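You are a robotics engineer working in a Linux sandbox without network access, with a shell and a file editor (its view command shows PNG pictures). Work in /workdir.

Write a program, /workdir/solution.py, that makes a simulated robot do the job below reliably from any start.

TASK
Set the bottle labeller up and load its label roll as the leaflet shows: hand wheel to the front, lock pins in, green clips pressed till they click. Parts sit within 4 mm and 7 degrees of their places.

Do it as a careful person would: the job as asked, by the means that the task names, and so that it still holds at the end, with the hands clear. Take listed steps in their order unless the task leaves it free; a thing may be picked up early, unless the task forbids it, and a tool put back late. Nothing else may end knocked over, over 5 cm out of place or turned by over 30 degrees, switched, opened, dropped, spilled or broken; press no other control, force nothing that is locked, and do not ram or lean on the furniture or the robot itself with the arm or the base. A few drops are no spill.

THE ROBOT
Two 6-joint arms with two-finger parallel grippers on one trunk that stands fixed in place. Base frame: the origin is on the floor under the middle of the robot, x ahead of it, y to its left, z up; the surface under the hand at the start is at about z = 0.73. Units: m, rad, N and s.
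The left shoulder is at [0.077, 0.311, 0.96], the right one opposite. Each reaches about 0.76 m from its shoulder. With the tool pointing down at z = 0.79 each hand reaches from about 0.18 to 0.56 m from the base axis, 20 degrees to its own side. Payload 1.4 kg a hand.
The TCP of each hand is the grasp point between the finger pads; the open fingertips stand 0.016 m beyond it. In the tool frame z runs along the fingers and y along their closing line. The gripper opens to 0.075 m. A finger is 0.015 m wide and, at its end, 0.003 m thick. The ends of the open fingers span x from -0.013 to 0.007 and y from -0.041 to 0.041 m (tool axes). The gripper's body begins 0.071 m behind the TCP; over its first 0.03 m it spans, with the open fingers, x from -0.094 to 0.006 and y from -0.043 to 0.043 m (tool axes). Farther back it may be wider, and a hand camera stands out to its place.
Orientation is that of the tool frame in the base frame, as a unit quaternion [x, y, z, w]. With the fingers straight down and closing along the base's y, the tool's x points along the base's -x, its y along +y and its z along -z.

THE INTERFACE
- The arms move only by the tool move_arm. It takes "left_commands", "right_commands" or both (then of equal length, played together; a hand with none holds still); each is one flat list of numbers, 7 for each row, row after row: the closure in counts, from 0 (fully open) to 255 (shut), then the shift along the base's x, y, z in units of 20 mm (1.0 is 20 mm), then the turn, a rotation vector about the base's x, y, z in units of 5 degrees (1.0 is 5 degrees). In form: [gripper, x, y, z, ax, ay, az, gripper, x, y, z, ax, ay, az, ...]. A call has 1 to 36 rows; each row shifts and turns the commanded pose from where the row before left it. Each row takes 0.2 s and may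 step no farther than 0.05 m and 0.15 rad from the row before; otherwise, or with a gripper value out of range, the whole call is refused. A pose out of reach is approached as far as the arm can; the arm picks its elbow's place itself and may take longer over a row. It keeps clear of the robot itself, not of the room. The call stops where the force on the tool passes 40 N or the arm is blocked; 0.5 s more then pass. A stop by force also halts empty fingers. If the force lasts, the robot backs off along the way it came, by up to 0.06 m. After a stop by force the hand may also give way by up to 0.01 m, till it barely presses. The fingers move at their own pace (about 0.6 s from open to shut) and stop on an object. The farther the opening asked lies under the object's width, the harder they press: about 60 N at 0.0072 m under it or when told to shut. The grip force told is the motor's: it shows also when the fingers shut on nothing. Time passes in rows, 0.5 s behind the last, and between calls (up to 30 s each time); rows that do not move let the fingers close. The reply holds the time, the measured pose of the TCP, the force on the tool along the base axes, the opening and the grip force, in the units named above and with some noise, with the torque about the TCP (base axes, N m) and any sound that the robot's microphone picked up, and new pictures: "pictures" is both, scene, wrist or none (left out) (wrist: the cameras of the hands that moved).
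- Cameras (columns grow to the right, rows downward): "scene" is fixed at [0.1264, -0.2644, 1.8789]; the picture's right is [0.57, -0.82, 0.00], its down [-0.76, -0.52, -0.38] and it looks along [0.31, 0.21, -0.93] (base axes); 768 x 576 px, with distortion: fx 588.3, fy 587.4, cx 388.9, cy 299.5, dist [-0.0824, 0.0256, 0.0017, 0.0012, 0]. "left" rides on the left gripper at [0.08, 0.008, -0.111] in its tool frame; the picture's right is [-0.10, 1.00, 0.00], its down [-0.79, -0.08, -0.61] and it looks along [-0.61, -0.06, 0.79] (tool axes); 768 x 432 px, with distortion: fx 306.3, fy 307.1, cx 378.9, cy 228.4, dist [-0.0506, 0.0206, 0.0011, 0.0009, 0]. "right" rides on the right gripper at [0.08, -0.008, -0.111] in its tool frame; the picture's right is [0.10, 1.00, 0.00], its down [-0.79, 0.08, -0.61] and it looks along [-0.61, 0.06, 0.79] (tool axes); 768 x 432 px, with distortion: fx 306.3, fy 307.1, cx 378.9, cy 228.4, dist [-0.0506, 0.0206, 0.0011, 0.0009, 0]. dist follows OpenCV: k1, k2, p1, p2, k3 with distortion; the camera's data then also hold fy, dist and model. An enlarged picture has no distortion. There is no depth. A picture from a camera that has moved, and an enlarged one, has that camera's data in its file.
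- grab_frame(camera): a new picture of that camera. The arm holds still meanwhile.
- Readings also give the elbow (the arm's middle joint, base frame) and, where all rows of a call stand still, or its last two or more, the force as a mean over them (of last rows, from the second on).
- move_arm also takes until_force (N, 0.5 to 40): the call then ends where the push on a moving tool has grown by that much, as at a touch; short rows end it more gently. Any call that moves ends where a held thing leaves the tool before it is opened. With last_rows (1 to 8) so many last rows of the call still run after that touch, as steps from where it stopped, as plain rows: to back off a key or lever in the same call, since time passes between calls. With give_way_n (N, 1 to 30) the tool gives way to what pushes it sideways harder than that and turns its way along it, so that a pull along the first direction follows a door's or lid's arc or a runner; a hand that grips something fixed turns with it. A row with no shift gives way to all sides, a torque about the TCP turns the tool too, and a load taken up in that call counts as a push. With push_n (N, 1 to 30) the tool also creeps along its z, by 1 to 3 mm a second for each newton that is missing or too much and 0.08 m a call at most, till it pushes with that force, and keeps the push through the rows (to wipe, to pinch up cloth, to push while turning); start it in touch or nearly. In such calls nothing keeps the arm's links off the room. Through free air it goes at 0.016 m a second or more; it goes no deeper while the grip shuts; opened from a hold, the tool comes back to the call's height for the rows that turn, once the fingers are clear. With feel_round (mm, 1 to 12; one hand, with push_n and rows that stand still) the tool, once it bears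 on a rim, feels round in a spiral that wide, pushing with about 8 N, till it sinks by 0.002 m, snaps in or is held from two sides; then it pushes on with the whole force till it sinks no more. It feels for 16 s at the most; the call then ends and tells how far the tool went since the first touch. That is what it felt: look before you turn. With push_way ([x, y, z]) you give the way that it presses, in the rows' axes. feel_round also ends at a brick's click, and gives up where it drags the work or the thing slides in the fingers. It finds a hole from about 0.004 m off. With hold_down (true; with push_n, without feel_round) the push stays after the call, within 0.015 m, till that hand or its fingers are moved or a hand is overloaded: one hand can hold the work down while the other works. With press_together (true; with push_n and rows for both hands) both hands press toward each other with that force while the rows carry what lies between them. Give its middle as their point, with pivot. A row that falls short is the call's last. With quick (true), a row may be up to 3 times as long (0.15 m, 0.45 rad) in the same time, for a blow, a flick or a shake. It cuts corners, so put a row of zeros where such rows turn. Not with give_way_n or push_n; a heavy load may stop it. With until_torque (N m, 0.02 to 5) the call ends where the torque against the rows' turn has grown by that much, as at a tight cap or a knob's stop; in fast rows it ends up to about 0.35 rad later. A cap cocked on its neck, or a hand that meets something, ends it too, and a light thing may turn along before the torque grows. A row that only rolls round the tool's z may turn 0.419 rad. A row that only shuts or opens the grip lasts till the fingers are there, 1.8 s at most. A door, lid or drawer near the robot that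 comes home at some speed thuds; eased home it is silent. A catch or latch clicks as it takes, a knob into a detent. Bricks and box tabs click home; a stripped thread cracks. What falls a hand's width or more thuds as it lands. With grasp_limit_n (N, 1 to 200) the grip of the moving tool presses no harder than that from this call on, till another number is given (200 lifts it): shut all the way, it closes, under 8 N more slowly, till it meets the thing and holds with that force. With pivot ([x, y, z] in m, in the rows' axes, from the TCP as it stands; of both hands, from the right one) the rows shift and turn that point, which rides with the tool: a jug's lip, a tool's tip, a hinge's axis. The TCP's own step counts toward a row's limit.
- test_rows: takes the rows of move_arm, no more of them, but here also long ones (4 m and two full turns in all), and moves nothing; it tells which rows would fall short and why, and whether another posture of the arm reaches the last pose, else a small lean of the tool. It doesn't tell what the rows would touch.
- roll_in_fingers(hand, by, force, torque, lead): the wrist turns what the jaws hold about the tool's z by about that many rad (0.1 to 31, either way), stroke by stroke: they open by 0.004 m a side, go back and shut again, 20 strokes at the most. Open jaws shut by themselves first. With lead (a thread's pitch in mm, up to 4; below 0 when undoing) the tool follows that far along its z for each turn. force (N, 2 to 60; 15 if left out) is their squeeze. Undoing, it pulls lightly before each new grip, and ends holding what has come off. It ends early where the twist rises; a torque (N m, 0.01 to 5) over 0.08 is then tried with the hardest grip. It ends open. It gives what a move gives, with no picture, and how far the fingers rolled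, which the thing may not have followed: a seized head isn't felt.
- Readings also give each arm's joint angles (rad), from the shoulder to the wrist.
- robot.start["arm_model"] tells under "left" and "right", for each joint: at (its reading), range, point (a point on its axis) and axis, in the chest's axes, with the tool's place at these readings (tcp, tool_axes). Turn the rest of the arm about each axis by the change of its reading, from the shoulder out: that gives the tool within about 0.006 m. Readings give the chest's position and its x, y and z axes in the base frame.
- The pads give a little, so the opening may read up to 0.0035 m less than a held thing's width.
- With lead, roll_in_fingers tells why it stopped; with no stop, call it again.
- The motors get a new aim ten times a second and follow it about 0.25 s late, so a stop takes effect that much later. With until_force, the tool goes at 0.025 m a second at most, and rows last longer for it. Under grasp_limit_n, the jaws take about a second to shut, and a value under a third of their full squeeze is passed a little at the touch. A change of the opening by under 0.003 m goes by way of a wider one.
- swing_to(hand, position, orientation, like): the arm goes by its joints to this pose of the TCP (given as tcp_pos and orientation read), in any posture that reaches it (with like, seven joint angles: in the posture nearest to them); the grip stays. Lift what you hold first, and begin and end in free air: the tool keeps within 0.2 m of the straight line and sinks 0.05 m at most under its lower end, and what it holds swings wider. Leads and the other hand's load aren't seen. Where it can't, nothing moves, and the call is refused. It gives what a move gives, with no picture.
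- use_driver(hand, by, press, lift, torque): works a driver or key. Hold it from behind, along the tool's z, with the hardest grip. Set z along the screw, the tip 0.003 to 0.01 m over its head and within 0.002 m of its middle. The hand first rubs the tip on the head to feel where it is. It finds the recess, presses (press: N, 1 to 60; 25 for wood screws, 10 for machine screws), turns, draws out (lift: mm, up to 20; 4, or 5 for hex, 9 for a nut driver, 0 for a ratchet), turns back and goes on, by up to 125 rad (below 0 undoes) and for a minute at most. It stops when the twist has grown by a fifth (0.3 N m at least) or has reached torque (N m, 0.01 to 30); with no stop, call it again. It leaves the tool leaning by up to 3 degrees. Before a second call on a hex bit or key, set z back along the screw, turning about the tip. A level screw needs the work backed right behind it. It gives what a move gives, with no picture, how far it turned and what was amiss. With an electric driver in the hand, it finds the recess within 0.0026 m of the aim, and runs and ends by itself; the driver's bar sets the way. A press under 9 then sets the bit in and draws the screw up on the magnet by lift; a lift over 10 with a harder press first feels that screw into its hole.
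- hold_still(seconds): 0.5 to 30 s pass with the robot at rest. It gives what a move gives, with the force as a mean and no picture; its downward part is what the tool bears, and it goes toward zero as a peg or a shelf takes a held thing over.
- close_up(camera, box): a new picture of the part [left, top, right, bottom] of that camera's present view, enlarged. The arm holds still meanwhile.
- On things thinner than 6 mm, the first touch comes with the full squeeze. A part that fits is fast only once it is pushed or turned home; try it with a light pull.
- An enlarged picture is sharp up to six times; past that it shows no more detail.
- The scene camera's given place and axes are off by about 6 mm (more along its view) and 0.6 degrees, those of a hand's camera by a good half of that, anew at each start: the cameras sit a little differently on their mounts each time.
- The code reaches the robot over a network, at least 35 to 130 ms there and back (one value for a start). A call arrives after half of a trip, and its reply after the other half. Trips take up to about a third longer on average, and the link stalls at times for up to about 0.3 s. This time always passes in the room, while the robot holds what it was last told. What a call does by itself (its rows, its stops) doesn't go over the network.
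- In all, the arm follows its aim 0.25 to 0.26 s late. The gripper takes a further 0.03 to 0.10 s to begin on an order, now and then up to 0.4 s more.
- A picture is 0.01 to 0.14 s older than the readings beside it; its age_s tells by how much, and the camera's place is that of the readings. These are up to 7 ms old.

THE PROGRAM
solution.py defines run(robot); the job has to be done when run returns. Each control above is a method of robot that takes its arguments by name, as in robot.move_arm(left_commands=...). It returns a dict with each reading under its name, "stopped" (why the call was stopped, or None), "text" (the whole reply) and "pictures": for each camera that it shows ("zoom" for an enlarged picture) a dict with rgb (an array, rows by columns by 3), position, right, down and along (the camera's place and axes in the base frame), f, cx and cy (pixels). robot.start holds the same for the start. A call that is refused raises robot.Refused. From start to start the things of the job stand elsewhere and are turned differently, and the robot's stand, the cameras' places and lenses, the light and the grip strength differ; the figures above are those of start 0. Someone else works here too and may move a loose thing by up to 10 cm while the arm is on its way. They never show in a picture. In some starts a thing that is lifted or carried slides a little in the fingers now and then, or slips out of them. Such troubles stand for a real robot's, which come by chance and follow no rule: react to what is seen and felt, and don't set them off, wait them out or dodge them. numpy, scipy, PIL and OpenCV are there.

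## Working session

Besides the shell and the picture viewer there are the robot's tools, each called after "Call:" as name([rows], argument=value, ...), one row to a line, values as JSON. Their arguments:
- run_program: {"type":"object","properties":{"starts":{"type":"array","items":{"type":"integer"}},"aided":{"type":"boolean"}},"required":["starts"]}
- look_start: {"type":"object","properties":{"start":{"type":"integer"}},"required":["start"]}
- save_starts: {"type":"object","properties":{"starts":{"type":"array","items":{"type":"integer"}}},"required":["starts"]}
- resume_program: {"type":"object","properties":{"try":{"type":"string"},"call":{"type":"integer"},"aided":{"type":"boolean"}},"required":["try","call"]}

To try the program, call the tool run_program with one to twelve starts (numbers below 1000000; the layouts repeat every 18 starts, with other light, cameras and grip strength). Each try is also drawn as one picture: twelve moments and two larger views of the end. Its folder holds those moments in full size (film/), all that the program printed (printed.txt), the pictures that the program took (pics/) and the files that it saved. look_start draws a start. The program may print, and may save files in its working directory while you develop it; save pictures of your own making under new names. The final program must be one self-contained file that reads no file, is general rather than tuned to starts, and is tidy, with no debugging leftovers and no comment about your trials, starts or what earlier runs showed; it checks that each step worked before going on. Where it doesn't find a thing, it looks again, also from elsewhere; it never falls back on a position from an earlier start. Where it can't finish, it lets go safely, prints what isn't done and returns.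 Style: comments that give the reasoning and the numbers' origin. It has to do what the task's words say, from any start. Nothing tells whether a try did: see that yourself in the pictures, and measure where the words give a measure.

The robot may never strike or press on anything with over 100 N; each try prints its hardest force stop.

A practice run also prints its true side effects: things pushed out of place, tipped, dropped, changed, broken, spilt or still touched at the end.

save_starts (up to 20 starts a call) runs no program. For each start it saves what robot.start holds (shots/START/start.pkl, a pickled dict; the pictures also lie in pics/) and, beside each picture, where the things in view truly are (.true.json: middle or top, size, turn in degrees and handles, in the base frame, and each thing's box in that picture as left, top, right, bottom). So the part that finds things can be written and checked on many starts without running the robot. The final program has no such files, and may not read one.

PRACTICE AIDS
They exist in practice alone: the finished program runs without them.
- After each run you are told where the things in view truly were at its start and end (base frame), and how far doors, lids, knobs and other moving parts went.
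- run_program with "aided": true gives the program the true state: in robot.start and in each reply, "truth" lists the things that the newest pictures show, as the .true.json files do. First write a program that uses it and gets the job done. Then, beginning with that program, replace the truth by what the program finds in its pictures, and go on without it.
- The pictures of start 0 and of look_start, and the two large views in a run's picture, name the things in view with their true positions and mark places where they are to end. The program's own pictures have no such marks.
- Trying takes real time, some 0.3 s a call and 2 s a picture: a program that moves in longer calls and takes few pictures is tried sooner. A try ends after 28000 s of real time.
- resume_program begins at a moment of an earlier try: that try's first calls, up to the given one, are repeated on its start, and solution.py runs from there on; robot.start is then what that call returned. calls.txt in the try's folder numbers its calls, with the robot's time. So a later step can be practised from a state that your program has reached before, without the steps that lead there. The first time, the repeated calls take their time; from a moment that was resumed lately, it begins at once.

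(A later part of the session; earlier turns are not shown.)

View /workdir/pics/t.png

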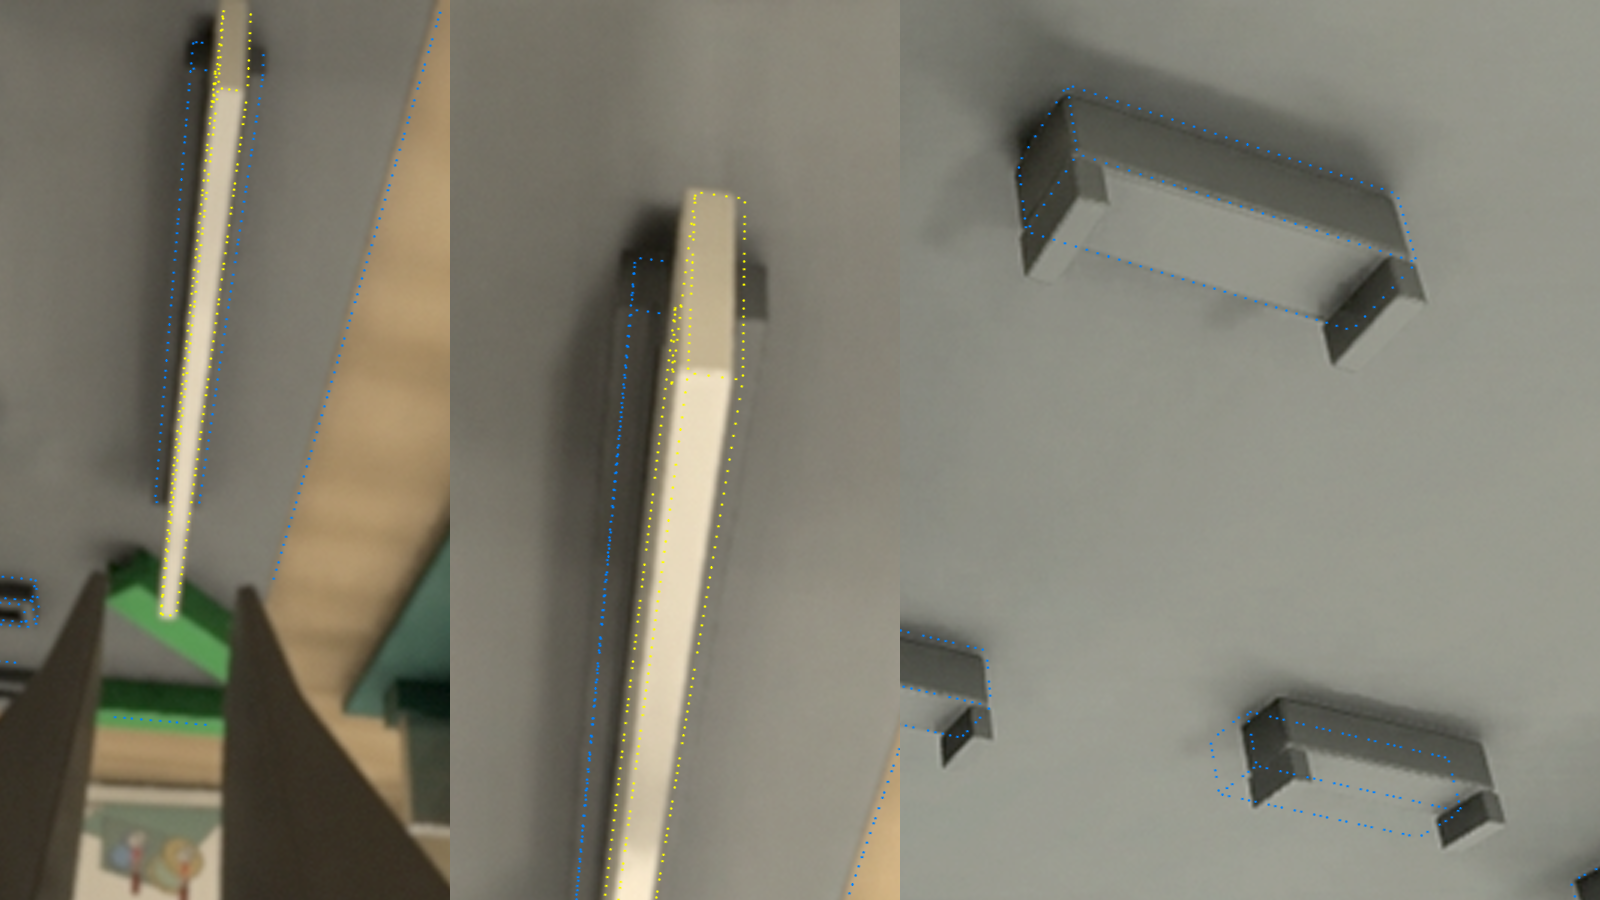

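```bash
cd /workdir; ls; wc -l src/*.py dev/*.py; cat build.sh
```

```text
__pycache__
build.sh
dev
mont.py
pics
rect.py
runs
shots
solution.py
src
start0
    86 src/10_geom.py
   135 src/20_shape.py
   145 src/30_parts.py
   243 src/40_vision.py
   155 src/50_arm.py
    49 src/55_bench.py
   169 src/60_hand.py
   122 src/70_plan.py
   215 src/80_work.py
    61 dev/aid.py
    37 dev/ba.py
   126 dev/cal.py
    28 dev/e1.py
    15 dev/e2.py
     5 dev/ed.py
    47 dev/kin0.py
    17 dev/lib.py
    25 dev/m1.py
    20 dev/m2.py
    31 dev/m3.py
    30 dev/m4.py
    14 dev/mktruth.py
    32 dev/mot0.py
    96 dev/pm.py
    13 dev/t1.py
    16 dev/t2.py
    21 dev/t3.py
    18 dev/t4.py
    11 dev/t5.py
    14 dev/tile.py
  1996 total
#!/bin/bash
# usage: build.sh [dev file appended]
cd /workdir; cat src/[0-9]*.py > solution.py
for f in "$@"; do cat $f >> solution.py; done
python3 -m py_compile solution.py
```

```bash
cd /workdir; cat src/00*.py src/10_geom.py src/20_shape.py src/30_parts.py
```

```text
from functools import cached_property, lru_cache

import numpy as np
import cv2
from scipy.linalg import block_diag
from scipy.spatial import ConvexHull
from scipy.spatial.transform import Rotation

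MM = 0.001
DEG = np.pi / 180
EX, EY, EZ = np.eye(3)


# ---------------------------------------------------------------------------------------------
# Poses (4 x 4 matrices)
# ---------------------------------------------------------------------------------------------

def unit(v):
    v = np.asarray(v, float)
    return v / np.maximum(np.linalg.norm(v, axis=-1, keepdims=True), 1e-12)


def rot(vector):
    return cv2.Rodrigues(np.asarray(vector, float))[0]


def rotvec(matrix):
    return Rotation.from_matrix(matrix).as_rotvec()


def pose(position=(0, 0, 0), rotation=None):
    T = np.eye(4)
    T[:3, 3] = position
    if rotation is not None:
        T[:3, :3] = rotation
    return T


def inv(T):
    return pose(-T[:3, :3].T @ T[:3, 3], T[:3, :3].T)


def apply(T, points):
    return np.asarray(points, float) @ T[:3, :3].T + T[:3, 3]


def shifted(T, by):
    return pose(T[:3, 3] + by, T[:3, :3])


def twist(delta, pivot):
    """The motion that turns by delta[3:] about the pivot and shifts by delta[:3]."""
    R = rot(delta[3:])
    return pose(pivot + delta[:3] - R @ pivot, R)


def difference(T, start):
    """Shift and turn, in the outer frame, that lead from start to T."""
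    return np.r_[T[:3, 3] - start[:3, 3], rotvec(T[:3, :3] @ start[:3, :3].T)]


def moved(T, delta):
    return twist(delta, T[:3, 3]) @ T


def skew(v):
    return np.array([[0, -v[2], v[1]], [v[2], 0, -v[0]], [-v[1], v[0], 0.0]])


def turn_between(a, b):
    """The smallest rotation that takes direction a to direction b."""
    axis = np.cross(a, b)
    return rot(unit(axis) * np.arctan2(np.linalg.norm(axis), np.dot(a, b)))


def angle_between(a, b):
    return np.arctan2(np.linalg.norm(np.cross(a, b)), np.dot(a, b))


def spread(shift_mm, turn_deg, axes=None):
    """Covariance of a pose from standard deviations along and about the given axes."""
    sigma = np.r_[np.broadcast_to(shift_mm, 3) * MM, np.broadcast_to(turn_deg, 3) * DEG]
    B = np.kron(np.eye(2), np.eye(3) if axes is None else axes)
    return B @ np.diag(sigma ** 2) @ B.T


# ---------------------------------------------------------------------------------------------
# Shapes: the edges that a camera sees of a thing, and convex solids that hide and obstruct
# ---------------------------------------------------------------------------------------------

class Shape:
    """Built in millimetres, stored in metres."""
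    STEP = 1.0      # mm between edge samples

    def __init__(self):
        self.edges = np.zeros((0, 13))      # point, tangent, both face normals, colour
        self.mantles = np.zeros((0, 9))     # point on the axis, axis, radius, slope, colour
        self.solids = []                    # planes (normal, offset), centre, bounding radius
        self.corners = np.zeros((0, 3))

    def _add(self, points, tangent, normal1, normal2, colour):
        columns = [np.broadcast_to(c, points.shape) for c in (tangent, normal1, normal2)]
        rows = np.column_stack([points * MM, *columns, np.full(len(points), colour)])
        self.edges = np.vstack([self.edges, rows])

    def _fractions(self, length):
        count = max(int(length / self.STEP + 0.37), 1)
        return (np.arange(count)[:, None] + 0.5) / count

    def line(self, a, b, normal1, normal2, colour=0):
        a, b = np.array(a, float), np.array(b, float)
        points = a + (b - a) * self._fractions(np.linalg.norm(b - a))
        self._add(points, unit(b - a), normal1, normal2, colour)
        return self

    def solid(self, corners):
        corners = np.array(corners, float) * MM
        planes = np.unique(ConvexHull(corners).equations.round(7), axis=0)
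        centre = (corners.min(0) + corners.max(0)) / 2
        self.solids.append((planes, centre, np.linalg.norm(corners - centre, axis=1).max()))
        self.corners = np.vstack([self.corners, corners])
        self.half = np.ptp(self.corners, axis=0) / 2
        self.middle = self.corners.min(0) + self.half
        return self

    def block(self, *spans):
        return self.solid([(x, y, z) for x in spans[0] for y in spans[1] for z in spans[2]])

    def prism(self, outline, axis, span, colour=0, hollow=False):
        """The edges of an anticlockwise outline, in the two axes after `axis`, drawn out over span."""
        u, v, w = np.roll(np.eye(3), -axis - 1, axis=0)
        corners = np.array([a * u + b * v for a, b in outline])
        following = np.roll(corners, -1, axis=0)
        normals = unit(np.cross(following - corners, w)) * (-1 if hollow else 1)
        for a, b, normal, before in zip(corners, following, normals, np.roll(normals, 1, axis=0)):
            self.line(a + span[0] * w, b + span[0] * w, normal, w if hollow else -w, colour)
            self.line(a + span[1] * w, b + span[1] * w, normal, w, colour)
            self.line(a + span[0] * w, a + span[1] * w, normal, before, colour)
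        return self

    def box(self, x, y, z, colour=0):
        self.prism([(x[0], y[0]), (x[1], y[0]), (x[1], y[1]), (x[0], y[1])], 2, z, colour)
        return self.block(x, y, z)

    def socket(self, centre, inner, wall, z, colour=0):
        """A rectangular frame that stands on a plate."""
        def outline(half):
            return np.array(centre) + half * np.array([(-1, -1), (1, -1), (1, 1), (-1, 1)])
        inside, outside = outline(np.array(inner) / 2), outline(np.array(inner) / 2 + wall)
        self.prism(outside, 2, z, colour).prism(inside, 2, z, colour, hollow=True)
        for k in (0, 2):
            self.block((outside[k, 0], inside[k, 0]), outside[::2, 1], z)
            self.block(outside[::2, 0], (outside[k, 1], inside[k, 1]), z)
        return self

    def ring(self, centre, axis, radius, slant1, slant2, colour=0):
        """A circular edge; the slants are its faces' normals as (axial, radial)."""
        u, v, w = np.roll(np.eye(3), -axis - 1, axis=0)
        phi = 2 * np.pi * self._fractions(2 * np.pi * radius)
        out = np.cos(phi) * u + np.sin(phi) * v
        self._add(centre + radius * out, np.cross(w, out), slant1[0] * w + slant1[1] * out,
                  slant2[0] * w + slant2[1] * out, colour)
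        return self

    def lathe(self, profile, centre=(0, 0, 0), axis=0, colour=0):
        """A turned body from its profile of (position along the axis, radius)."""
        u, v, w = np.roll(np.eye(3), -axis - 1, axis=0)
        profile = np.array([(profile[0][0], 0), *profile, (profile[-1][0], 0)], float)
        slants = unit(np.diff(profile, axis=0))[:, ::-1] * (-1, 1)
        for (at, radius), before, after in zip(profile[1:-1], slants, slants[1:]):
            self.ring(centre + at * w, axis, radius, before, after, colour)
        phi = np.arange(16)[:, None] * np.pi / 8
        for a, b in zip(profile[1:-1], profile[2:-1]):
            if b[0] > a[0]:
                at, radius = (a + (b - a) * self._fractions(b[0] - a[0])).T
                rest = np.tile([(b[1] - a[1]) / (b[0] - a[0]), colour], (len(at), 1))
                rows = [(centre + at[:, None] * w) * MM, np.tile(w, (len(at), 1)), radius * MM, rest]
                self.mantles = np.vstack([self.mantles, np.column_stack(rows)])
                self.solid(np.vstack([centre + s * w + r * (np.cos(phi) * u + np.sin(phi) * v)
                                      for s, r in (a, b)]))
        return self

    def samples(self, eye):
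        """Edge samples as seen from the eye: point, tangent, outward direction where the edge is an
        outline (else zero), colour, and whether any of its faces is turned to the eye."""
        point, tangent, n1, n2 = np.split(self.edges[:, :12], 4, axis=1)
        front1, front2 = (((eye - point) * n).sum(1) > 0 for n in (n1, n2))
        parts = [(point, tangent, unit(n1 + n2) * (front1 != front2)[:, None], self.edges[:, 12],
                  front1 | front2)]
        middle, axis, (radius, slope, colour) = self.mantles[:, :3], self.mantles[:, 3:6], self.mantles[:, 6:].T
        along = ((eye - middle) * axis).sum(1)
        across = eye - middle - along[:, None] * axis
        cos = (radius + slope * along) / np.maximum(np.linalg.norm(across, axis=1), 1e-9)
        sin = np.sqrt(np.maximum(1 - cos ** 2, 0))
        for side in (-1, 1):
            out = cos[:, None] * unit(across) + side * sin[:, None] * np.cross(axis, unit(across))
            parts.append((middle + radius[:, None] * out, unit(axis + slope[:, None] * out), out, colour,
                          np.abs(cos) < 1))
        return [np.concatenate(column) for column in zip(*parts)]

    def hides(self, points, eye, margin):
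        """Which points lie behind the solids, grown by the margin?"""
        hidden = np.zeros(len(points), bool)
        ray = points - eye
        length2 = (ray * ray).sum(1)
        for planes, centre, radius in self.solids:
            nearest = np.clip(ray @ (centre - eye) / length2, 0, 1)[:, None] * ray + eye - centre
            near = np.flatnonzero(((nearest * nearest).sum(1) < (radius + abs(margin)) ** 2) & ~hidden)
            if len(near):
                start = planes[:, :3] @ eye + planes[:, 3] - margin
                rate = ray[near] @ planes[:, :3].T + 1e-12
                cross = -start / rate
                enter = np.where(rate < 0, cross, 0).max(1)
                hidden[near] = np.maximum(enter, 0) < np.minimum(np.where(rate > 0, cross, 1).min(1), 1)
        return hidden

    def distance(self, points):
        """How far each point is from the solids; near corners a little less than the truth."""
        return np.min([(points @ planes[:, :3].T + planes[:, 3]).max(1) for planes, _, _ in self.solids], axis=0)


# ---------------------------------------------------------------------------------------------
# The kit. Sizes are in mm, measured in close views. Every part has the frame that it will have in
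# the labeller: x to the back, y to the left, z up, with the origin in its middle.
# ---------------------------------------------------------------------------------------------

YELLOW, BLUE, RED, ORANGE, GREEN, BLACK, TEAL = range(1, 8)
# Hue and its tolerance, range of saturation, range of brightness. The wood is yellow too, but paler.
COLOURS = {YELLOW: ((43, 9), (0.66, 1), (0.2, 9)), BLUE: ((216, 20), (0.33, 1), (0.1, 9)),
           RED: ((3, 10), (0.6, 1), (0.1, 9)), ORANGE: ((20, 8), (0.68, 1), (0.2, 9)),
           GREEN: ((118, 19), (0.35, 1), (0.2, 9)), BLACK: ((0, 180), (0, 0.5), (0, 0.42)),
           TEAL: ((152, 28), (0.16, 1), (0.08, 9))}

DECK = 10                       # top of the base plate
SOCKET_X, SOCKET_Y, SOCKET_TOP = 56, -95, 24
SHAFTS, SHAFT_Z, SHAFT_END, SHAFT_RADIUS = (118.3, 35.2), 85.2, -49.4, 12       # left and right
WALL, PIN_X = 28, -36           # the face that the reels lie against; the holes in the shafts
PLATE_TOP = DECK + 55
# The notches of a side plate, from left to right: place, width, depth.
PEEL_NOTCH, BLACK_NOTCH, KEY_NOTCH, ORANGE_NOTCH = (45, 5.1, 20), (12, 9, 18), (-8, 6.6, 7), (-28, 9, 18)
AXLE = 4
PEEL_EAR = -5.5                 # the lower edge of the peel plate's ears


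def base_shape():
    shape = Shape().box((-84.7, 84.7), (-169.8, 169.8), (0, DECK - 0.7))       # bevels hide the true edges
    shape.box((WALL + 0.2, 37.3), (9.4, 154.5), (DECK, 104.4))
    for y in SHAFTS:
        shape.lathe([(SHAFT_END, 9), (SHAFT_END + 4, SHAFT_RADIUS), (WALL, SHAFT_RADIUS)], (0, y, SHAFT_Z))
        shape.ring(np.array([PIN_X, y, SHAFT_Z + SHAFT_RADIUS - 0.4]), 2, 4.1, (1, 0), (1, 0))
    for x in (-SOCKET_X, SOCKET_X):
        shape.socket((x, SOCKET_Y), (8.7, 121.2), 3.8, (DECK, SOCKET_TOP - 0.3))
    label = [(-77.7, 30.1, DECK), (-62, 30.1, DECK), (-62, 130, DECK), (-77.7, 130, DECK)]
    for a, b in zip(label, label[1:] + label[:1]):
        shape.line(a, b, EZ, EZ)
    return shape


PLATE_HOLDERS, PEEL_HOLDER = ((59.8, -35.2), (117.8, -35.2)), (-59.7, 71.9)
DISC_HOLDERS, PIN_STANDS = ((-105.2, 50.6), (-25.3, 50.6)), ((84.7, 74.8), (84.7, 19.8))


def roller_board_shape():
    shape = Shape().box((-150, 150), (-105, 105), (0, 8))
    for place in PLATE_HOLDERS:
        shape.socket(place, (10.8, 123.4), 3, (8, 16))
    shape.socket(PEEL_HOLDER, (104.8, 4.8), 3.5, (8, 16))
    for x in (-89.6, -21.4):
        for y in (7.4, -62):
            shape.box((x - 3.7, x + 3.7), (y - 15.8, y + 15.8), (8, 16.4))
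    return shape


def reel_board_shape():
    shape = Shape().box((-150, 150), (-105, 105), (0, 8))
    for place in DISC_HOLDERS:
        shape.socket(place, (10, 54.7), 3.4, (8, 20))
    for x, y in PIN_STANDS:
        shape.lathe([(8, 7.6), (35.5, 7.6)], (x, y, 0), axis=2)
    for x, half, rails in ((-82.6, 24.3, (-77.5, -31.2)), (48.3, 30, (-72.1, -37.8))):
        for y in rails:
            shape.box((x - half, x + half), (y - 2.4, y + 2.4), (8, 13))
    return shape


def plate_shape():
    outline = [(-60, -27.5), (60, -27.5), (60, 27.5)]
    for y, width, depth in (PEEL_NOTCH, BLACK_NOTCH, KEY_NOTCH, ORANGE_NOTCH):
        outline += [(y + side * width / 2, 27.5 - low * depth) for side, low in ((1, 0), (1, 1), (-1, 1), (-1, 0))]
    outline.append((-60, 27.5))
    shape = Shape().prism(outline, 0, (-4, 4))
    for (left, top), (right, _) in zip(outline[2::2], outline[3::2]):
        shape.block((-4, 4), (right, left), (-27.5, top))
    return shape


def peel_shape():
    half = [(18, 68), (PEEL_EAR, 68), (PEEL_EAR, 51.2), (-18, 51.2)]
    shape = Shape().prism(half + [(z, -x) for z, x in half[::-1]], 1, (-2, 2))
    return shape.block((-51.2, 51.2), (-2, 2), (-18, 18)).block((-68, 68), (-2, 2), (PEEL_EAR, 18))


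def mirrored(half):
    return [(-x, radius) for x, radius in half[::-1]] + half


def roller_shape(colour, front, back):
    collar = [(47, 7), (50.2, 7), (50.2, AXLE)]
    shape = Shape().lathe([(-47, 13.9), (47, 13.9)], colour=colour).lathe(collar + [(back, AXLE)])
    return shape.lathe(front + mirrored(collar)[:3])


def reel_shape(half, bores, colour=0):
    shape = Shape().lathe(mirrored(half), colour=colour)
    for side in (-1, 1):
        for radius in bores:
            shape.ring(EX * side * half[-1][0], 0, radius, (side, 0), (side, 0))
    return shape


def finger_shape(gap):
    """The fingers, in the tool frame, and the gripper's body behind them."""
    shape = Shape()
    # Cuts across a finger: z, x of its front and back, y of its inside and of its outside in front and behind.
    cuts = [(16, 6, -5.6, 0, 2.6, 2.6), (-10.2, 6.3, -27.9, 0.56, 7.1, 7.1), (-53.3, 6.7, -64.1, 3.1, 24.4, 13.6)]
    for side in (-1, 1):
        rings = [np.array([(x, side * (gap / 2 + y), z)
                           for x, y in ((front, inner), (front, outer), (back, behind), (back, inner))])
                 for z, front, back, inner, outer, behind in cuts]
        for near, far in zip(rings, rings[1:]):
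            normals = side * unit(np.cross(np.roll(far, -1, axis=0) - far, near - far))
            normals *= np.sign(normals[0] @ EX)
            for k in range(4):
                shape.line(near[k], far[k], normals[k], normals[k - 1])
                if near is rings[0]:
                    shape.line(near[k], near[(k + 1) % 4], normals[k], EZ)
            shape.solid(np.vstack([near, far]))
    return shape.block((-94, 7), (-gap / 2 - 24, gap / 2 + 24), (-101, cuts[-1][0]))


class Kind:
    """A kind of part. The fingers always close along its y."""

    def __init__(self, name, shape, width, holds, clearance, colour=0, axis=None, reversible=True, lift=15):
        self.name, self.shape, self.colour = name, shape, colour
        self.width = width * MM                 # between the fingers
        self.holds = np.array(holds) * MM       # where the pads may lie, the best place first
        self.clearance = clearance * MM         # on each side, between the open fingers and the part
        self.lift = lift * MM                   # straight up, to be out of its holder
        self.axis = axis                        # of a round part
        self.reversible = reversible            # the same after half a turn about z


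PLATE = Kind('side plate', plate_shape(), 31, [(0, -8, 23.5)], 3, reversible=False)
BLACK_ROLLER = Kind('black roller', roller_shape(BLACK, [(-65.5, AXLE)], 65.5), 28,
                    [(x, 0, z) for z in (1.5, 5) for x in (0, -14, 14)], 6, BLACK, EX)
ORANGE_ROLLER = Kind('orange roller', roller_shape(ORANGE, [(-79.5, 20.3), (-67.3, 20.3), (-67.3, AXLE)], 65.5), 28,
                     [(x, 0, z) for z in (1.5, 5) for x in (-8, 6, -20)], 6, ORANGE, EX, reversible=False)
PEEL = Kind('peel plate', peel_shape(), 4, [(0, 0, 10)], 8)
CLIP = Kind('green clip', Shape().box((-7.4, 7.4), (-32, 32), (-7.5, 7.4), GREEN), 64, [(0, 0, 9.5), (0, 0, 11)], 3, GREEN)
DISC = Kind('guide disc', reel_shape([(3.7, 34)], [12.6], YELLOW), 68, [(-3.5, 0, 0)], 3.5, YELLOW, EX, lift=18)
ROLL = Kind('label roll', reel_shape([(19.8, 28.1)], [12.6, 15.1]), 56, [(-6, 0, 0)], 8, 0, EX)
SPOOL = Kind('spool', reel_shape([(24, 16.2), (24, 20), (27.6, 20)], [12.6], BLUE), 32, [(-4, 0, 0), (-4, 0, 4.5)], 7, BLUE, EX)
PIN = Kind('lock pin', Shape().lathe([(-4.3, 6.3), (29.4, 6.3)], axis=2, colour=RED).lathe([(-28, 3), (-4.3, 3)], axis=2),
           13, [(0, 0, 16)], 9, RED, EZ, reversible=False, lift=32)
cat: 'src/00*.py': No such file or directory
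```

```bash
cd /workdir; cat src/40_vision.py src/50_arm.py
```

```text
# ---------------------------------------------------------------------------------------------
# Vision: shapes are fitted to the edges and colours of a picture
# ---------------------------------------------------------------------------------------------

class Picture:
    BINS = 8        # edge directions told apart

    def __init__(self, data):
        axes = np.column_stack([data['right'], data['down'], data['along']])
        self.given = pose(data['position'], Rotation.from_matrix(axes).as_matrix())
        self.rgb = np.ascontiguousarray(data['rgb'])
        self.size = np.array(self.rgb.shape[1::-1])
        self.focal = np.array([data['f'], data.get('fy', data['f'])], float)
        self.centre = np.array([data['cx'], data['cy']], float)
        self.dist = np.array(data.get('dist', np.zeros(5)), float)
        self.masks = {}

    def project(self, points):
        """Pixels of points in the camera's frame; what is behind it lands outside the picture."""
        depth = np.maximum(points[..., 2], 1e-3)
        x, y = (np.clip(points[..., k] / depth, -2, 2) for k in (0, 1))
        k1, k2, p1, p2 = self.dist[:4]
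        r2 = x * x + y * y
        gain = 1 + (k1 + k2 * r2) * r2
        bent = [x * gain + 2 * p1 * x * y + p2 * (r2 + 2 * x * x),
                y * gain + 2 * p2 * x * y + p1 * (r2 + 2 * y * y)]
        return np.stack(bent, -1) * self.focal + self.centre

    def rays(self, pixels):
        K = np.array([[self.focal[0], 0, self.centre[0]], [0, self.focal[1], self.centre[1]], [0, 0, 1]])
        flat = cv2.undistortPoints(np.asarray(pixels, float).reshape(-1, 1, 2), K, self.dist)[:, 0]
        return np.column_stack([flat, np.ones(len(flat))])

    def inside(self, pixels, border=3):
        return ((pixels >= border) & (pixels < self.size - 1 - border)).all(-1)

    @cached_property
    def gradients(self):
        """Slopes of log brightness and of two colour ratios: they don't change with the exposure."""
        smooth = cv2.GaussianBlur(self.rgb.astype(np.float32), (0, 0), 0.9)
        r, g, b = cv2.split(np.log(smooth + 0.2 * smooth.mean()))
        channels = cv2.merge([0.3 * r + 0.55 * g + 0.15 * b, r - g, 0.8 * (b - g)])
        return [cv2.Scharr(channels, cv2.CV_32F, *order) / 32 for order in ((1, 0), (0, 1))]

    @cached_property
    def grain(self):
        """The slope that noise alone gives: most of a picture is smooth."""
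        gx, gy = (g[::3, ::3] for g in self.gradients)
        return max(float(np.sqrt(np.median((gx * gx + gy * gy).sum(2)))), 0.003)

    @cached_property
    def edge_distances(self):
        """For each direction, how far every pixel is from the nearest edge that runs that way."""
        gx, gy = self.gradients
        xx, yy, xy = ((a * b).sum(2) for a, b in ((gx, gx), (gy, gy), (gx, gy)))
        angle = 0.5 * np.arctan2(2 * xy, xx - yy)
        slope = np.sqrt(xx + yy) * (100 / self.grain)
        dx, dy = (np.clip(slope * f(angle), -3e4, 3e4).astype(np.int16) for f in (np.cos, np.sin))
        edges = cv2.Canny(dx, dy, 220, 350, L2gradient=True) > 0
        turn = angle * self.BINS / np.pi
        maps = []
        for k in range(self.BINS):
            alike = np.abs((turn - k + self.BINS / 2) % self.BINS - self.BINS / 2) < 0.95
            maps.append(cv2.distanceTransform((~(edges & alike)).astype(np.uint8), cv2.DIST_L2, 3))
        return np.minimum(np.stack(maps), 1e3)

    @cached_property
    def hsv(self):
        """Hue (degrees), saturation, and brightness as a multiple of the picture's bright parts."""
        smooth = cv2.GaussianBlur(self.rgb.astype(np.float32), (0, 0), 0.8)
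        hue, saturation, value = cv2.split(cv2.cvtColor(smooth, cv2.COLOR_RGB2HSV))
        return hue, saturation, value / np.percentile(value[::4, ::4], 85)

    def mask(self, colour):
        if colour not in self.masks:
            hue, saturation, value = self.hsv
            (middle, width), (pale, rich), (dark, bright) = COLOURS[colour]
            self.masks[colour] = ((np.abs((hue - middle + 180) % 360 - 180) <= width)
                                  & (saturation >= pale) & (saturation <= rich)
                                  & (value >= dark) & (value <= bright))
        return self.masks[colour]


class Body:
    def __init__(self, shape, T, margin=0.7 * MM):
        self.shape, self.T = shape, T
        self.margin = margin        # how much more than itself it may hide of other things

    def at(self, T):
        return Body(self.shape, T, self.margin)


class Marks:
    """The visible edge samples of some bodies in one picture, in the camera's frame."""

    def __init__(self, picture, camera, bodies, others, spacing, most):
        eye = camera[:3, 3]
        columns = []
        for body in bodies:
            point, tangent, out, colour, faced = body.shape.samples(apply(inv(body.T), eye))
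            T = inv(camera) @ body.T
            columns.append((apply(T, point[faced]), tangent[faced] @ T[:3, :3].T,
                            out[faced] @ T[:3, :3].T, colour[faced]))
        point, tangent, out, colour = (np.concatenate(c) for c in zip(*columns))
        pixel = picture.project(point)
        run = picture.project(point + Shape.STEP * MM * tangent) - pixel
        length = np.linalg.norm(run, axis=1) * (picture.inside(pixel) & (point[:, 2] > 0.03))
        spacing = max(spacing, length.sum() / (1.6 * most))
        keep = np.flatnonzero(np.diff(np.floor(np.cumsum(length) / spacing), prepend=0) > 0)
        for body in [*bodies, *others]:
            margin = -0.3 * MM if body in bodies else body.margin
            T = inv(body.T) @ camera
            keep = keep[~body.shape.hides(apply(T, point[keep]), T[:3, 3], margin)]
        self.picture, self.point, self.pixel = picture, point[keep], pixel[keep]
        self.normal = unit(run[keep])[:, ::-1] * (1, -1)
        side = ((picture.project(self.point + MM * out[keep]) - self.pixel) * self.normal).sum(1)
        self.normal[side < 0] *= -1
        self.colour = np.where(side != 0, colour[keep], 0).astype(int)

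    def jacobian(self, pivot):
        """How the samples move across their edges, in pixels, for a shift and a turn about the pivot."""
        n = self.normal * self.picture.focal / self.point[:, 2:]
        g = np.column_stack([n, -(n * self.point[:, :2]).sum(1) / self.point[:, 2]])
        return np.hstack([g, np.cross(self.point - pivot, g)])

    def scores(self, deltas, pivot, blur):
        """Mean agreement with the picture, 0 to about 1, for each of many trial motions."""
        R = Rotation.from_rotvec(deltas[:, 3:]).as_matrix().astype(np.float32)
        points = (self.point - pivot).astype(np.float32) @ R.transpose(0, 2, 1)
        pixel = self.picture.project(points + (pivot + deltas[:, None, :3]).astype(np.float32))

        def index(at):
            at = np.clip(at + 0.5, 0, self.picture.size - 1).astype(np.int32)
            return at[..., 1], at[..., 0]

        bins = np.round(np.arctan2(self.normal[:, 1], self.normal[:, 0]) * Picture.BINS / np.pi)
        distance = self.picture.edge_distances[(bins.astype(int) % Picture.BINS, *index(pixel))]
        score = np.exp(-0.5 * (distance / blur) ** 2)
        for colour in set(self.colour) - {0}:
            own = self.colour == colour
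            mask, step = self.picture.mask(colour), self.normal[own] * np.clip(blur, 2.5, 6)
            within, beyond = (mask[index(pixel[:, own] + side * step)] for side in (-1, 1))
            score[:, own] += within * (1 - 0.5 * beyond) - 0.5
        return np.where(self.picture.inside(pixel), score, 0.2).mean(1)

    def crossings(self, reach):
        """Edges across each sample's normal: their offsets in pixels and their strengths, 0 to 1."""
        steps = np.arange(-reach - 1, reach + 2)
        tangent = self.normal[:, ::-1] * (1, -1)
        line = self.pixel[:, None] + steps[:, None] * self.normal[:, None]
        gx, gy = (sum(cv2.remap(g, (line + s * tangent[:, None]).astype(np.float32), None, cv2.INTER_LINEAR)
                      for s in (-1.5, 0, 1.5)) / 3 for g in self.picture.gradients)
        across, along = (np.linalg.norm(gx * d[:, :1, None] + gy * d[:, 1:, None], axis=2)
                         for d in (self.normal, tangent))
        before, here, after = across[:, :-2], across[:, 1:-1], across[:, 2:]
        peak = (here > before) & (here >= after) & (along[:, 1:-1] < 0.6 * here)
        offset = steps[1:-1] + 0.5 * (before - after) / np.minimum(before - 2 * here + after, -1e-9)
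        rise = np.maximum(here / self.picture.grain - 1.5, 0)
        return np.where(peak, offset, 0), peak * rise / (rise + 3)


class View:
    """Pictures taken from one place, the camera's pose, and the bodies that ride with the camera."""
    SCATTER = 2.0       # px; an edge is found to 0.5 px, but neighbouring samples share their bias

    def __init__(self, pictures, camera, riders=()):
        self.pictures, self.camera, self.riders = pictures, camera, list(riders)    # riders: in its frame

    def _frame(self, bodies, covariance, pivot):
        pivot = bodies[0].T[:3, 3] if pivot is None else pivot
        B = np.kron(np.eye(2), self.camera[:3, :3])
        return apply(inv(self.camera), pivot), B, B.T @ covariance @ B

    def _marks(self, picture, bodies, motion, others, spacing, most):
        placed = [body.at(self.camera @ motion @ inv(self.camera) @ body.T) for body in bodies]
        riders = [rider.at(self.camera @ rider.T) for rider in self.riders]
        return Marks(picture, self.camera, placed, [*others, *riders], spacing, most)

    def search(self, bodies, covariance, others=(), pivot=None, picture=0):
        """The rigid motion of the bodies, within the covariance, that matches the picture best, and its
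        score. Random trials are narrowed down as the edges are blurred less and less."""
        pivot, _, prior = self._frame(bodies, covariance, pivot)
        marks = self._marks(self.pictures[picture], bodies, np.eye(4), others, 3, 220)
        if len(marks.point) < 12:
            return np.eye(4), 0.0
        rng = np.random.default_rng(0)
        J = marks.jacobian(pivot)
        stiffness, weight = J.T @ J / len(J), np.linalg.inv(prior)
        wander = np.sqrt(np.trace(stiffness @ prior))
        blurs = [b for b in (9, 6, 4, 2.7) if b < wander / 1.5] + [1.8, 1.3]

        def rate(deltas, blur):
            return marks.scores(deltas, pivot, blur) - 0.003 * ((deltas @ weight) * deltas).sum(1)

        best = rng.standard_normal((int(np.clip(80 * wander, 200, 2500)), 6)) @ np.linalg.cholesky(prior).T
        best[0] = 0
        best = best[np.argsort(-rate(best, blurs[0]))]
        for level, blur in enumerate(blurs):
            best = best[:max(24 >> level, 4)]
            root = np.linalg.cholesky(np.linalg.inv(2 * weight + stiffness * 8 / blur ** 2))
            for _ in range(4):
                trials = best[:, None] + rng.standard_normal((len(best), 24, 6)) @ root.T
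                trials[:, 0] = best
                rates = rate(trials.reshape(-1, 6), blur).reshape(len(best), -1)
                best = trials[np.arange(len(best)), rates.argmax(1)][np.argsort(-rates.max(1))]
        return self.camera @ twist(best[0], pivot) @ inv(self.camera), float(rates.max())

    def refine(self, bodies, covariance, others=(), pivot=None, start=None):
        """Robust least squares on the edges. Returns the motion, its covariance, the share of the samples
        that lie on an edge, and their number."""
        pivot, B, prior = self._frame(bodies, covariance, pivot)
        weight = np.linalg.inv(prior)
        delta = np.zeros(6)
        if start is not None:
            motion = inv(self.camera) @ start @ self.camera
            delta = np.r_[apply(motion, pivot) - pivot, rotvec(motion[:3, :3])]
        for widths in ((3, 2.2, 1.6), (1.6, 1.3, 1.1), (1.1, 1.1)):
            marks = [self._marks(p, bodies, twist(delta, pivot), others, 3, 700) for p in self.pictures]
            marks = [m for m in marks if len(m.point)]
            if sum(len(m.point) for m in marks) < 12:
                return np.eye(4), covariance, 0.0, 0
            J = np.vstack([m.jacobian(pivot + delta[:3]) for m in marks])
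            offset, strength = (np.vstack(c) for c in zip(*(m.crossings(7) for m in marks)))
            # Bevels and model errors grow with the magnification: allow 0.25 mm for them.
            slack = np.concatenate([np.hypot(0.9, 0.25 * MM * m.picture.focal[0] / m.point[:, 2]) for m in marks])
            step, rows = np.zeros(6), np.arange(len(J))
            for width in widths:
                miss = (offset - (J @ step)[:, None]) / (width * slack[:, None])
                merit = strength * np.exp(-0.5 * miss ** 2)
                choice = merit.argmax(1)
                w = merit[rows, choice] / (self.SCATTER * slack) ** 2
                information = weight + J.T @ (J * w[:, None])
                step = np.linalg.solve(information, J.T @ (w * offset[rows, choice]) - weight @ delta)
            delta = np.r_[delta[:3] + step[:3], rotvec(rot(step[3:]) @ rot(delta[3:]))]
        share = float(np.mean(merit[rows, choice] > 0.15))
        return (self.camera @ twist(delta, pivot) @ inv(self.camera),
                B @ np.linalg.inv(information) @ B.T, share, len(J))

    def fit(self, bodies, covariance, others=(), pivot=None):
        start, _ = self.search(bodies, covariance, others, pivot)
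        return self.refine(bodies, covariance, others, pivot, start)


# ---------------------------------------------------------------------------------------------
# Arms: kinematics, and moves that allow for the joints' friction
# ---------------------------------------------------------------------------------------------

class Chain:
    """Kinematics from the robot's arm model, for many postures at once."""
    JOINTS = [0, 1, 3, 4, 5, 6]     # the model's third joint is fixed
    LEVER = np.array([1, 1, 1, 0.2, 0.2, 0.2])      # m a radian: weighs turns against shifts
    # With a straighter elbow the tool strays centimetres from its readings; from EASY on it keeps to them.
    STRAIGHTEST, EASY = 0.65, 1.15

    def __init__(self, model, tcp):
        self.at, self.limits, point, axis = (np.array(model[key], float)[self.JOINTS]
                                             for key in ('at', 'range', 'point', 'axis'))
        self.limits[2, 0] = self.STRAIGHTEST
        self.point = point + np.array(tcp) - model['tcp']
        self.axis = unit(axis)
        self.cross = np.array([skew(a) for a in self.axis])
        self.tool = pose(tcp, Rotation.from_matrix(np.transpose(model['tool_axes'])).as_matrix())

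    def forward(self, q):
        """Tool poses and Jacobians."""
        turn = (np.asarray(q) - self.at)[..., None, None]
        links = np.zeros((*turn.shape[:-2], 4, 4))
        links[..., :3, :3] = np.eye(3) + np.sin(turn) * self.cross + (1 - np.cos(turn)) * (self.cross @ self.cross)
        links[..., :3, 3] = self.point - (links[..., :3, :3] @ self.point[..., None])[..., 0]
        links[..., 3, 3] = 1
        for k in range(1, 6):
            links[..., k, :, :] = links[..., k - 1, :, :] @ links[..., k, :, :]
        T = links[..., 5, :, :] @ self.tool
        axes = (links[..., :3, :3] @ self.axis[..., None])[..., 0]
        points = (links[..., :3, :3] @ self.point[..., None])[..., 0] + links[..., :3, 3]
        J = np.concatenate([np.cross(axes, T[..., None, :3, 3] - points), axes], -1)
        return T, J.swapaxes(-1, -2)

    def inverse(self, T, seed=None):
        """Postures for tool poses, and how far each stays inside the joint limits (-1: out of reach)."""
        T = np.asarray(T)
        q = np.broadcast_to(self.at if seed is None else seed, (*T.shape[:-2], 6)).copy()
        if seed is None:
            out, home = T[..., :3, 3] - self.point[0], self.tool[:3, 3] - self.point[0]
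            q[..., 0] += np.arctan2(out[..., 1], out[..., 0]) - np.arctan2(home[1], home[0])
            q[..., 5] = 0
        for _ in range(30):
            F, J = self.forward(q)
            turn = rotvec((T[..., :3, :3] @ F[..., :3, :3].swapaxes(-1, -2)).reshape(-1, 3, 3))
            miss = np.concatenate([T[..., :3, 3] - F[..., :3, 3], turn.reshape(*q.shape[:-1], 3)], -1) * self.LEVER
            if np.abs(miss).max() < 1e-5:
                break
            J = J * self.LEVER[:, None]
            step = np.linalg.solve(J.swapaxes(-1, -2) @ J + 1e-5 * np.eye(6), J.swapaxes(-1, -2) @ miss[..., None])[..., 0]
            step *= np.minimum(1, 0.5 / np.abs(step).max(-1, keepdims=True, initial=1e-9))
            q = np.clip(q + step, *self.limits.T)
        room = np.minimum(q - self.limits[:, 0], self.limits[:, 1] - q).min(-1)
        return q, np.where(np.abs(miss).max(-1) < 3e-4, room, -1)


class Arm:
    """A joint is a soft spring with dry friction: it stays put until its aim is a dead band away, and then
    trails the aim by that much. Slow ramps make it jump, but short kicks move it by a few mrad."""
    BAND = np.array([8, 28, 14, 26, 18, 15]) * 1e-3         # rad, measured in slow moves to and fro
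    KICK = np.array([13, 45, 27, 39, 31, 26]) * 1e-3        # rad; one row of this just starts a joint
    SCATTER = np.array([1, 3, 3.5, 3, 1.5, 2]) * 1e-3       # rad, of the step that a kick gives
    STIFFNESS = np.array([80, 80, 80, 10, 10, 10])          # N m a radian, measured by pressing on the table
    SUBSETS = (np.arange(1, 64)[:, None] >> np.arange(6)) % 2
    SHAKE = np.array([(1, 0, 0, 0, -1, 1), (0, 0.3, -0.5, 1, 0, 0), (-1, 0, 0, 0, 1, -1), (0, -0.3, 0.5, -1, 0, 0),
                      (1, 0, 0, 0, -1, -1), (0, 0.3, -0.5, 1, 0, 0), (-1, 0, 0, 0, 1, 1), (0, -0.3, 0.5, -1, 0, 0)])
    SPAN = 0.0752       # m between the open fingers

    def __init__(self, robot, side):
        self.robot, self.side = robot, side
        self.chain = Chain(robot.start['arm_model'][side], robot.start[side + '_tcp_pos'])
        self.closure = 0
        self.read(robot.start)
        self.aim = self.q.copy()
        self.sag = np.zeros(6)          # aim less angle in the middle of the dead band
        self.kick = self.KICK.copy()

    def read(self, reply):
        """The angles come in steps of 1 mrad; the TCP's reading, in 0.1 mm, refines them."""
        self.reply = reply
        q = np.array(reply[self.side + '_joint angles'])[Chain.JOINTS]
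        T, J = self.chain.forward(q)
        miss = reply[self.side + '_tcp_pos'] - T[:3, 3]
        self.q = q + J[:3].T @ np.linalg.solve(J[:3] @ J[:3].T + 0.05 * np.eye(3), miss)
        self.T, self.J = self.chain.forward(self.q)
        self.gap = reply[self.side + '_finger_gap']

    def play(self, aims, **options):
        """Send the joints through these aims, one a row, or more rows where a step is too long."""
        path = [self.aim]
        for aim in aims:
            aim = np.clip(aim, *(self.chain.limits + (0.01, -0.01)).T)
            speed = self.chain.forward(np.linspace(path[-1], aim, 9))[1] @ (aim - path[-1])
            count = int(np.max(np.linalg.norm(speed.reshape(-1, 2, 3), axis=2) / (0.045, 0.14))) + 1
            path += list(np.linspace(path[-1], aim, count + 1)[1:])
        poses = self.chain.forward(path)[0]
        rows = [[self.closure, *difference(b, a) / np.repeat([20 * MM, 5 * DEG], 3)] for a, b in zip(poses, poses[1:])]
        self.aim = path[-1]
        for first in range(0, len(rows), 36):
            commands = {self.side + '_commands': np.ravel(rows[first:first + 36]).tolist()}
            self.read(self.robot.move_arm(**commands, pictures='none', **options))
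            if self.reply['stopped']:
                self.aim, self.sag = self.q.copy(), np.zeros(6)     # a stop sets the aim back to the arm
                return False
        return True

    def follow(self, postures):
        """Through free air, one posture a row. Each aim leads by the dead band, and ends in its middle."""
        path = np.vstack([self.q, postures])
        lead = self.BAND * np.clip(np.diff(path, axis=0) / (0.05 * self.BAND), -1, 1)
        last = path[-1] + self.sag
        if self.play([*(path[1:] + self.sag + lead), last + lead[-1], last]):
            swept = np.abs(path[-1] - path[max(len(path) - 5, 0)]) > self.BAND
            self.sag += 0.5 * swept * np.clip(path[-1] - self.q, -self.BAND, self.BAND)

    def settle(self, target, tolerance, tries=12):
        """Kick the joints until the tool's pose is within the tolerance (a covariance) of that posture's.
        Each time only those joints are kicked that promise more than their scatter spoils."""
        for _ in range(tries):
            miss = target - self.q
            H = self.J.T @ np.linalg.solve(tolerance, self.J)
            if miss @ H @ miss < 1:
                return True
            blocks = H * self.SUBSETS[:, None] * self.SUBSETS[:, :, None] + np.eye(6)
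            steps = np.linalg.solve(blocks, (self.SUBSETS * (H @ miss))[..., None])[..., 0]
            costs = ((miss - steps) @ H * (miss - steps)).sum(1) + self.SUBSETS @ (self.SCATTER ** 2 * np.diag(H))
            step = steps[costs.argmin()]
            step *= min(1, 8 * MM / np.linalg.norm(self.J[:3] @ step), 0.04 / np.abs(step).max())
            side, before = np.sign(step), self.q
            self.play([before + self.sag + side * self.kick + step, before + self.sag + step])
            # What a joint fell short by moves that edge of its dead band.
            gone = side * (self.q - before)
            short = np.where(gone < 0.0007, np.maximum(np.abs(step), 0.15 * self.BAND), np.abs(step) - gone)
            short = 0.3 * np.abs(side) * np.clip(short, -0.7 * self.BAND, 0.7 * self.BAND)
            self.sag += side * short
            self.kick = np.clip(self.kick + short, 0.7 * self.KICK, 1.5 * self.KICK)
        return False

    def shove(self, postures, force, point, shake=1.0):
        """Through the postures while a point that rides with the tool pushes with this force. The joints
        shake by so many dead bands, which lets chamfers and walls guide the tool."""
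        push = self.J.T @ np.r_[force, np.cross(point - self.T[:3, 3], force)] / self.STIFFNESS
        lead = self.BAND * np.clip((postures[-1] - self.q + push) / (0.3 * self.BAND), -1, 1) * (1, 1, 1, 0.5, 0.5, 0.5)
        aims = [q + self.sag + lead + push * min((k + 1) / 3, 1)
                + shake * self.BAND * self.SHAKE[k % len(self.SHAKE)] for k, q in enumerate(postures)]
        return self.play([*aims, postures[-1] + self.sag + lead + push])

    def relax(self, rows=1):
        self.play([self.q + self.sag] * rows)

    def open_to(self, gap, rows=3, **options):
        self.closure = float(np.clip(255 * (1 - gap / self.SPAN), 0, 255))
        self.play([self.aim] * rows, **options)
```

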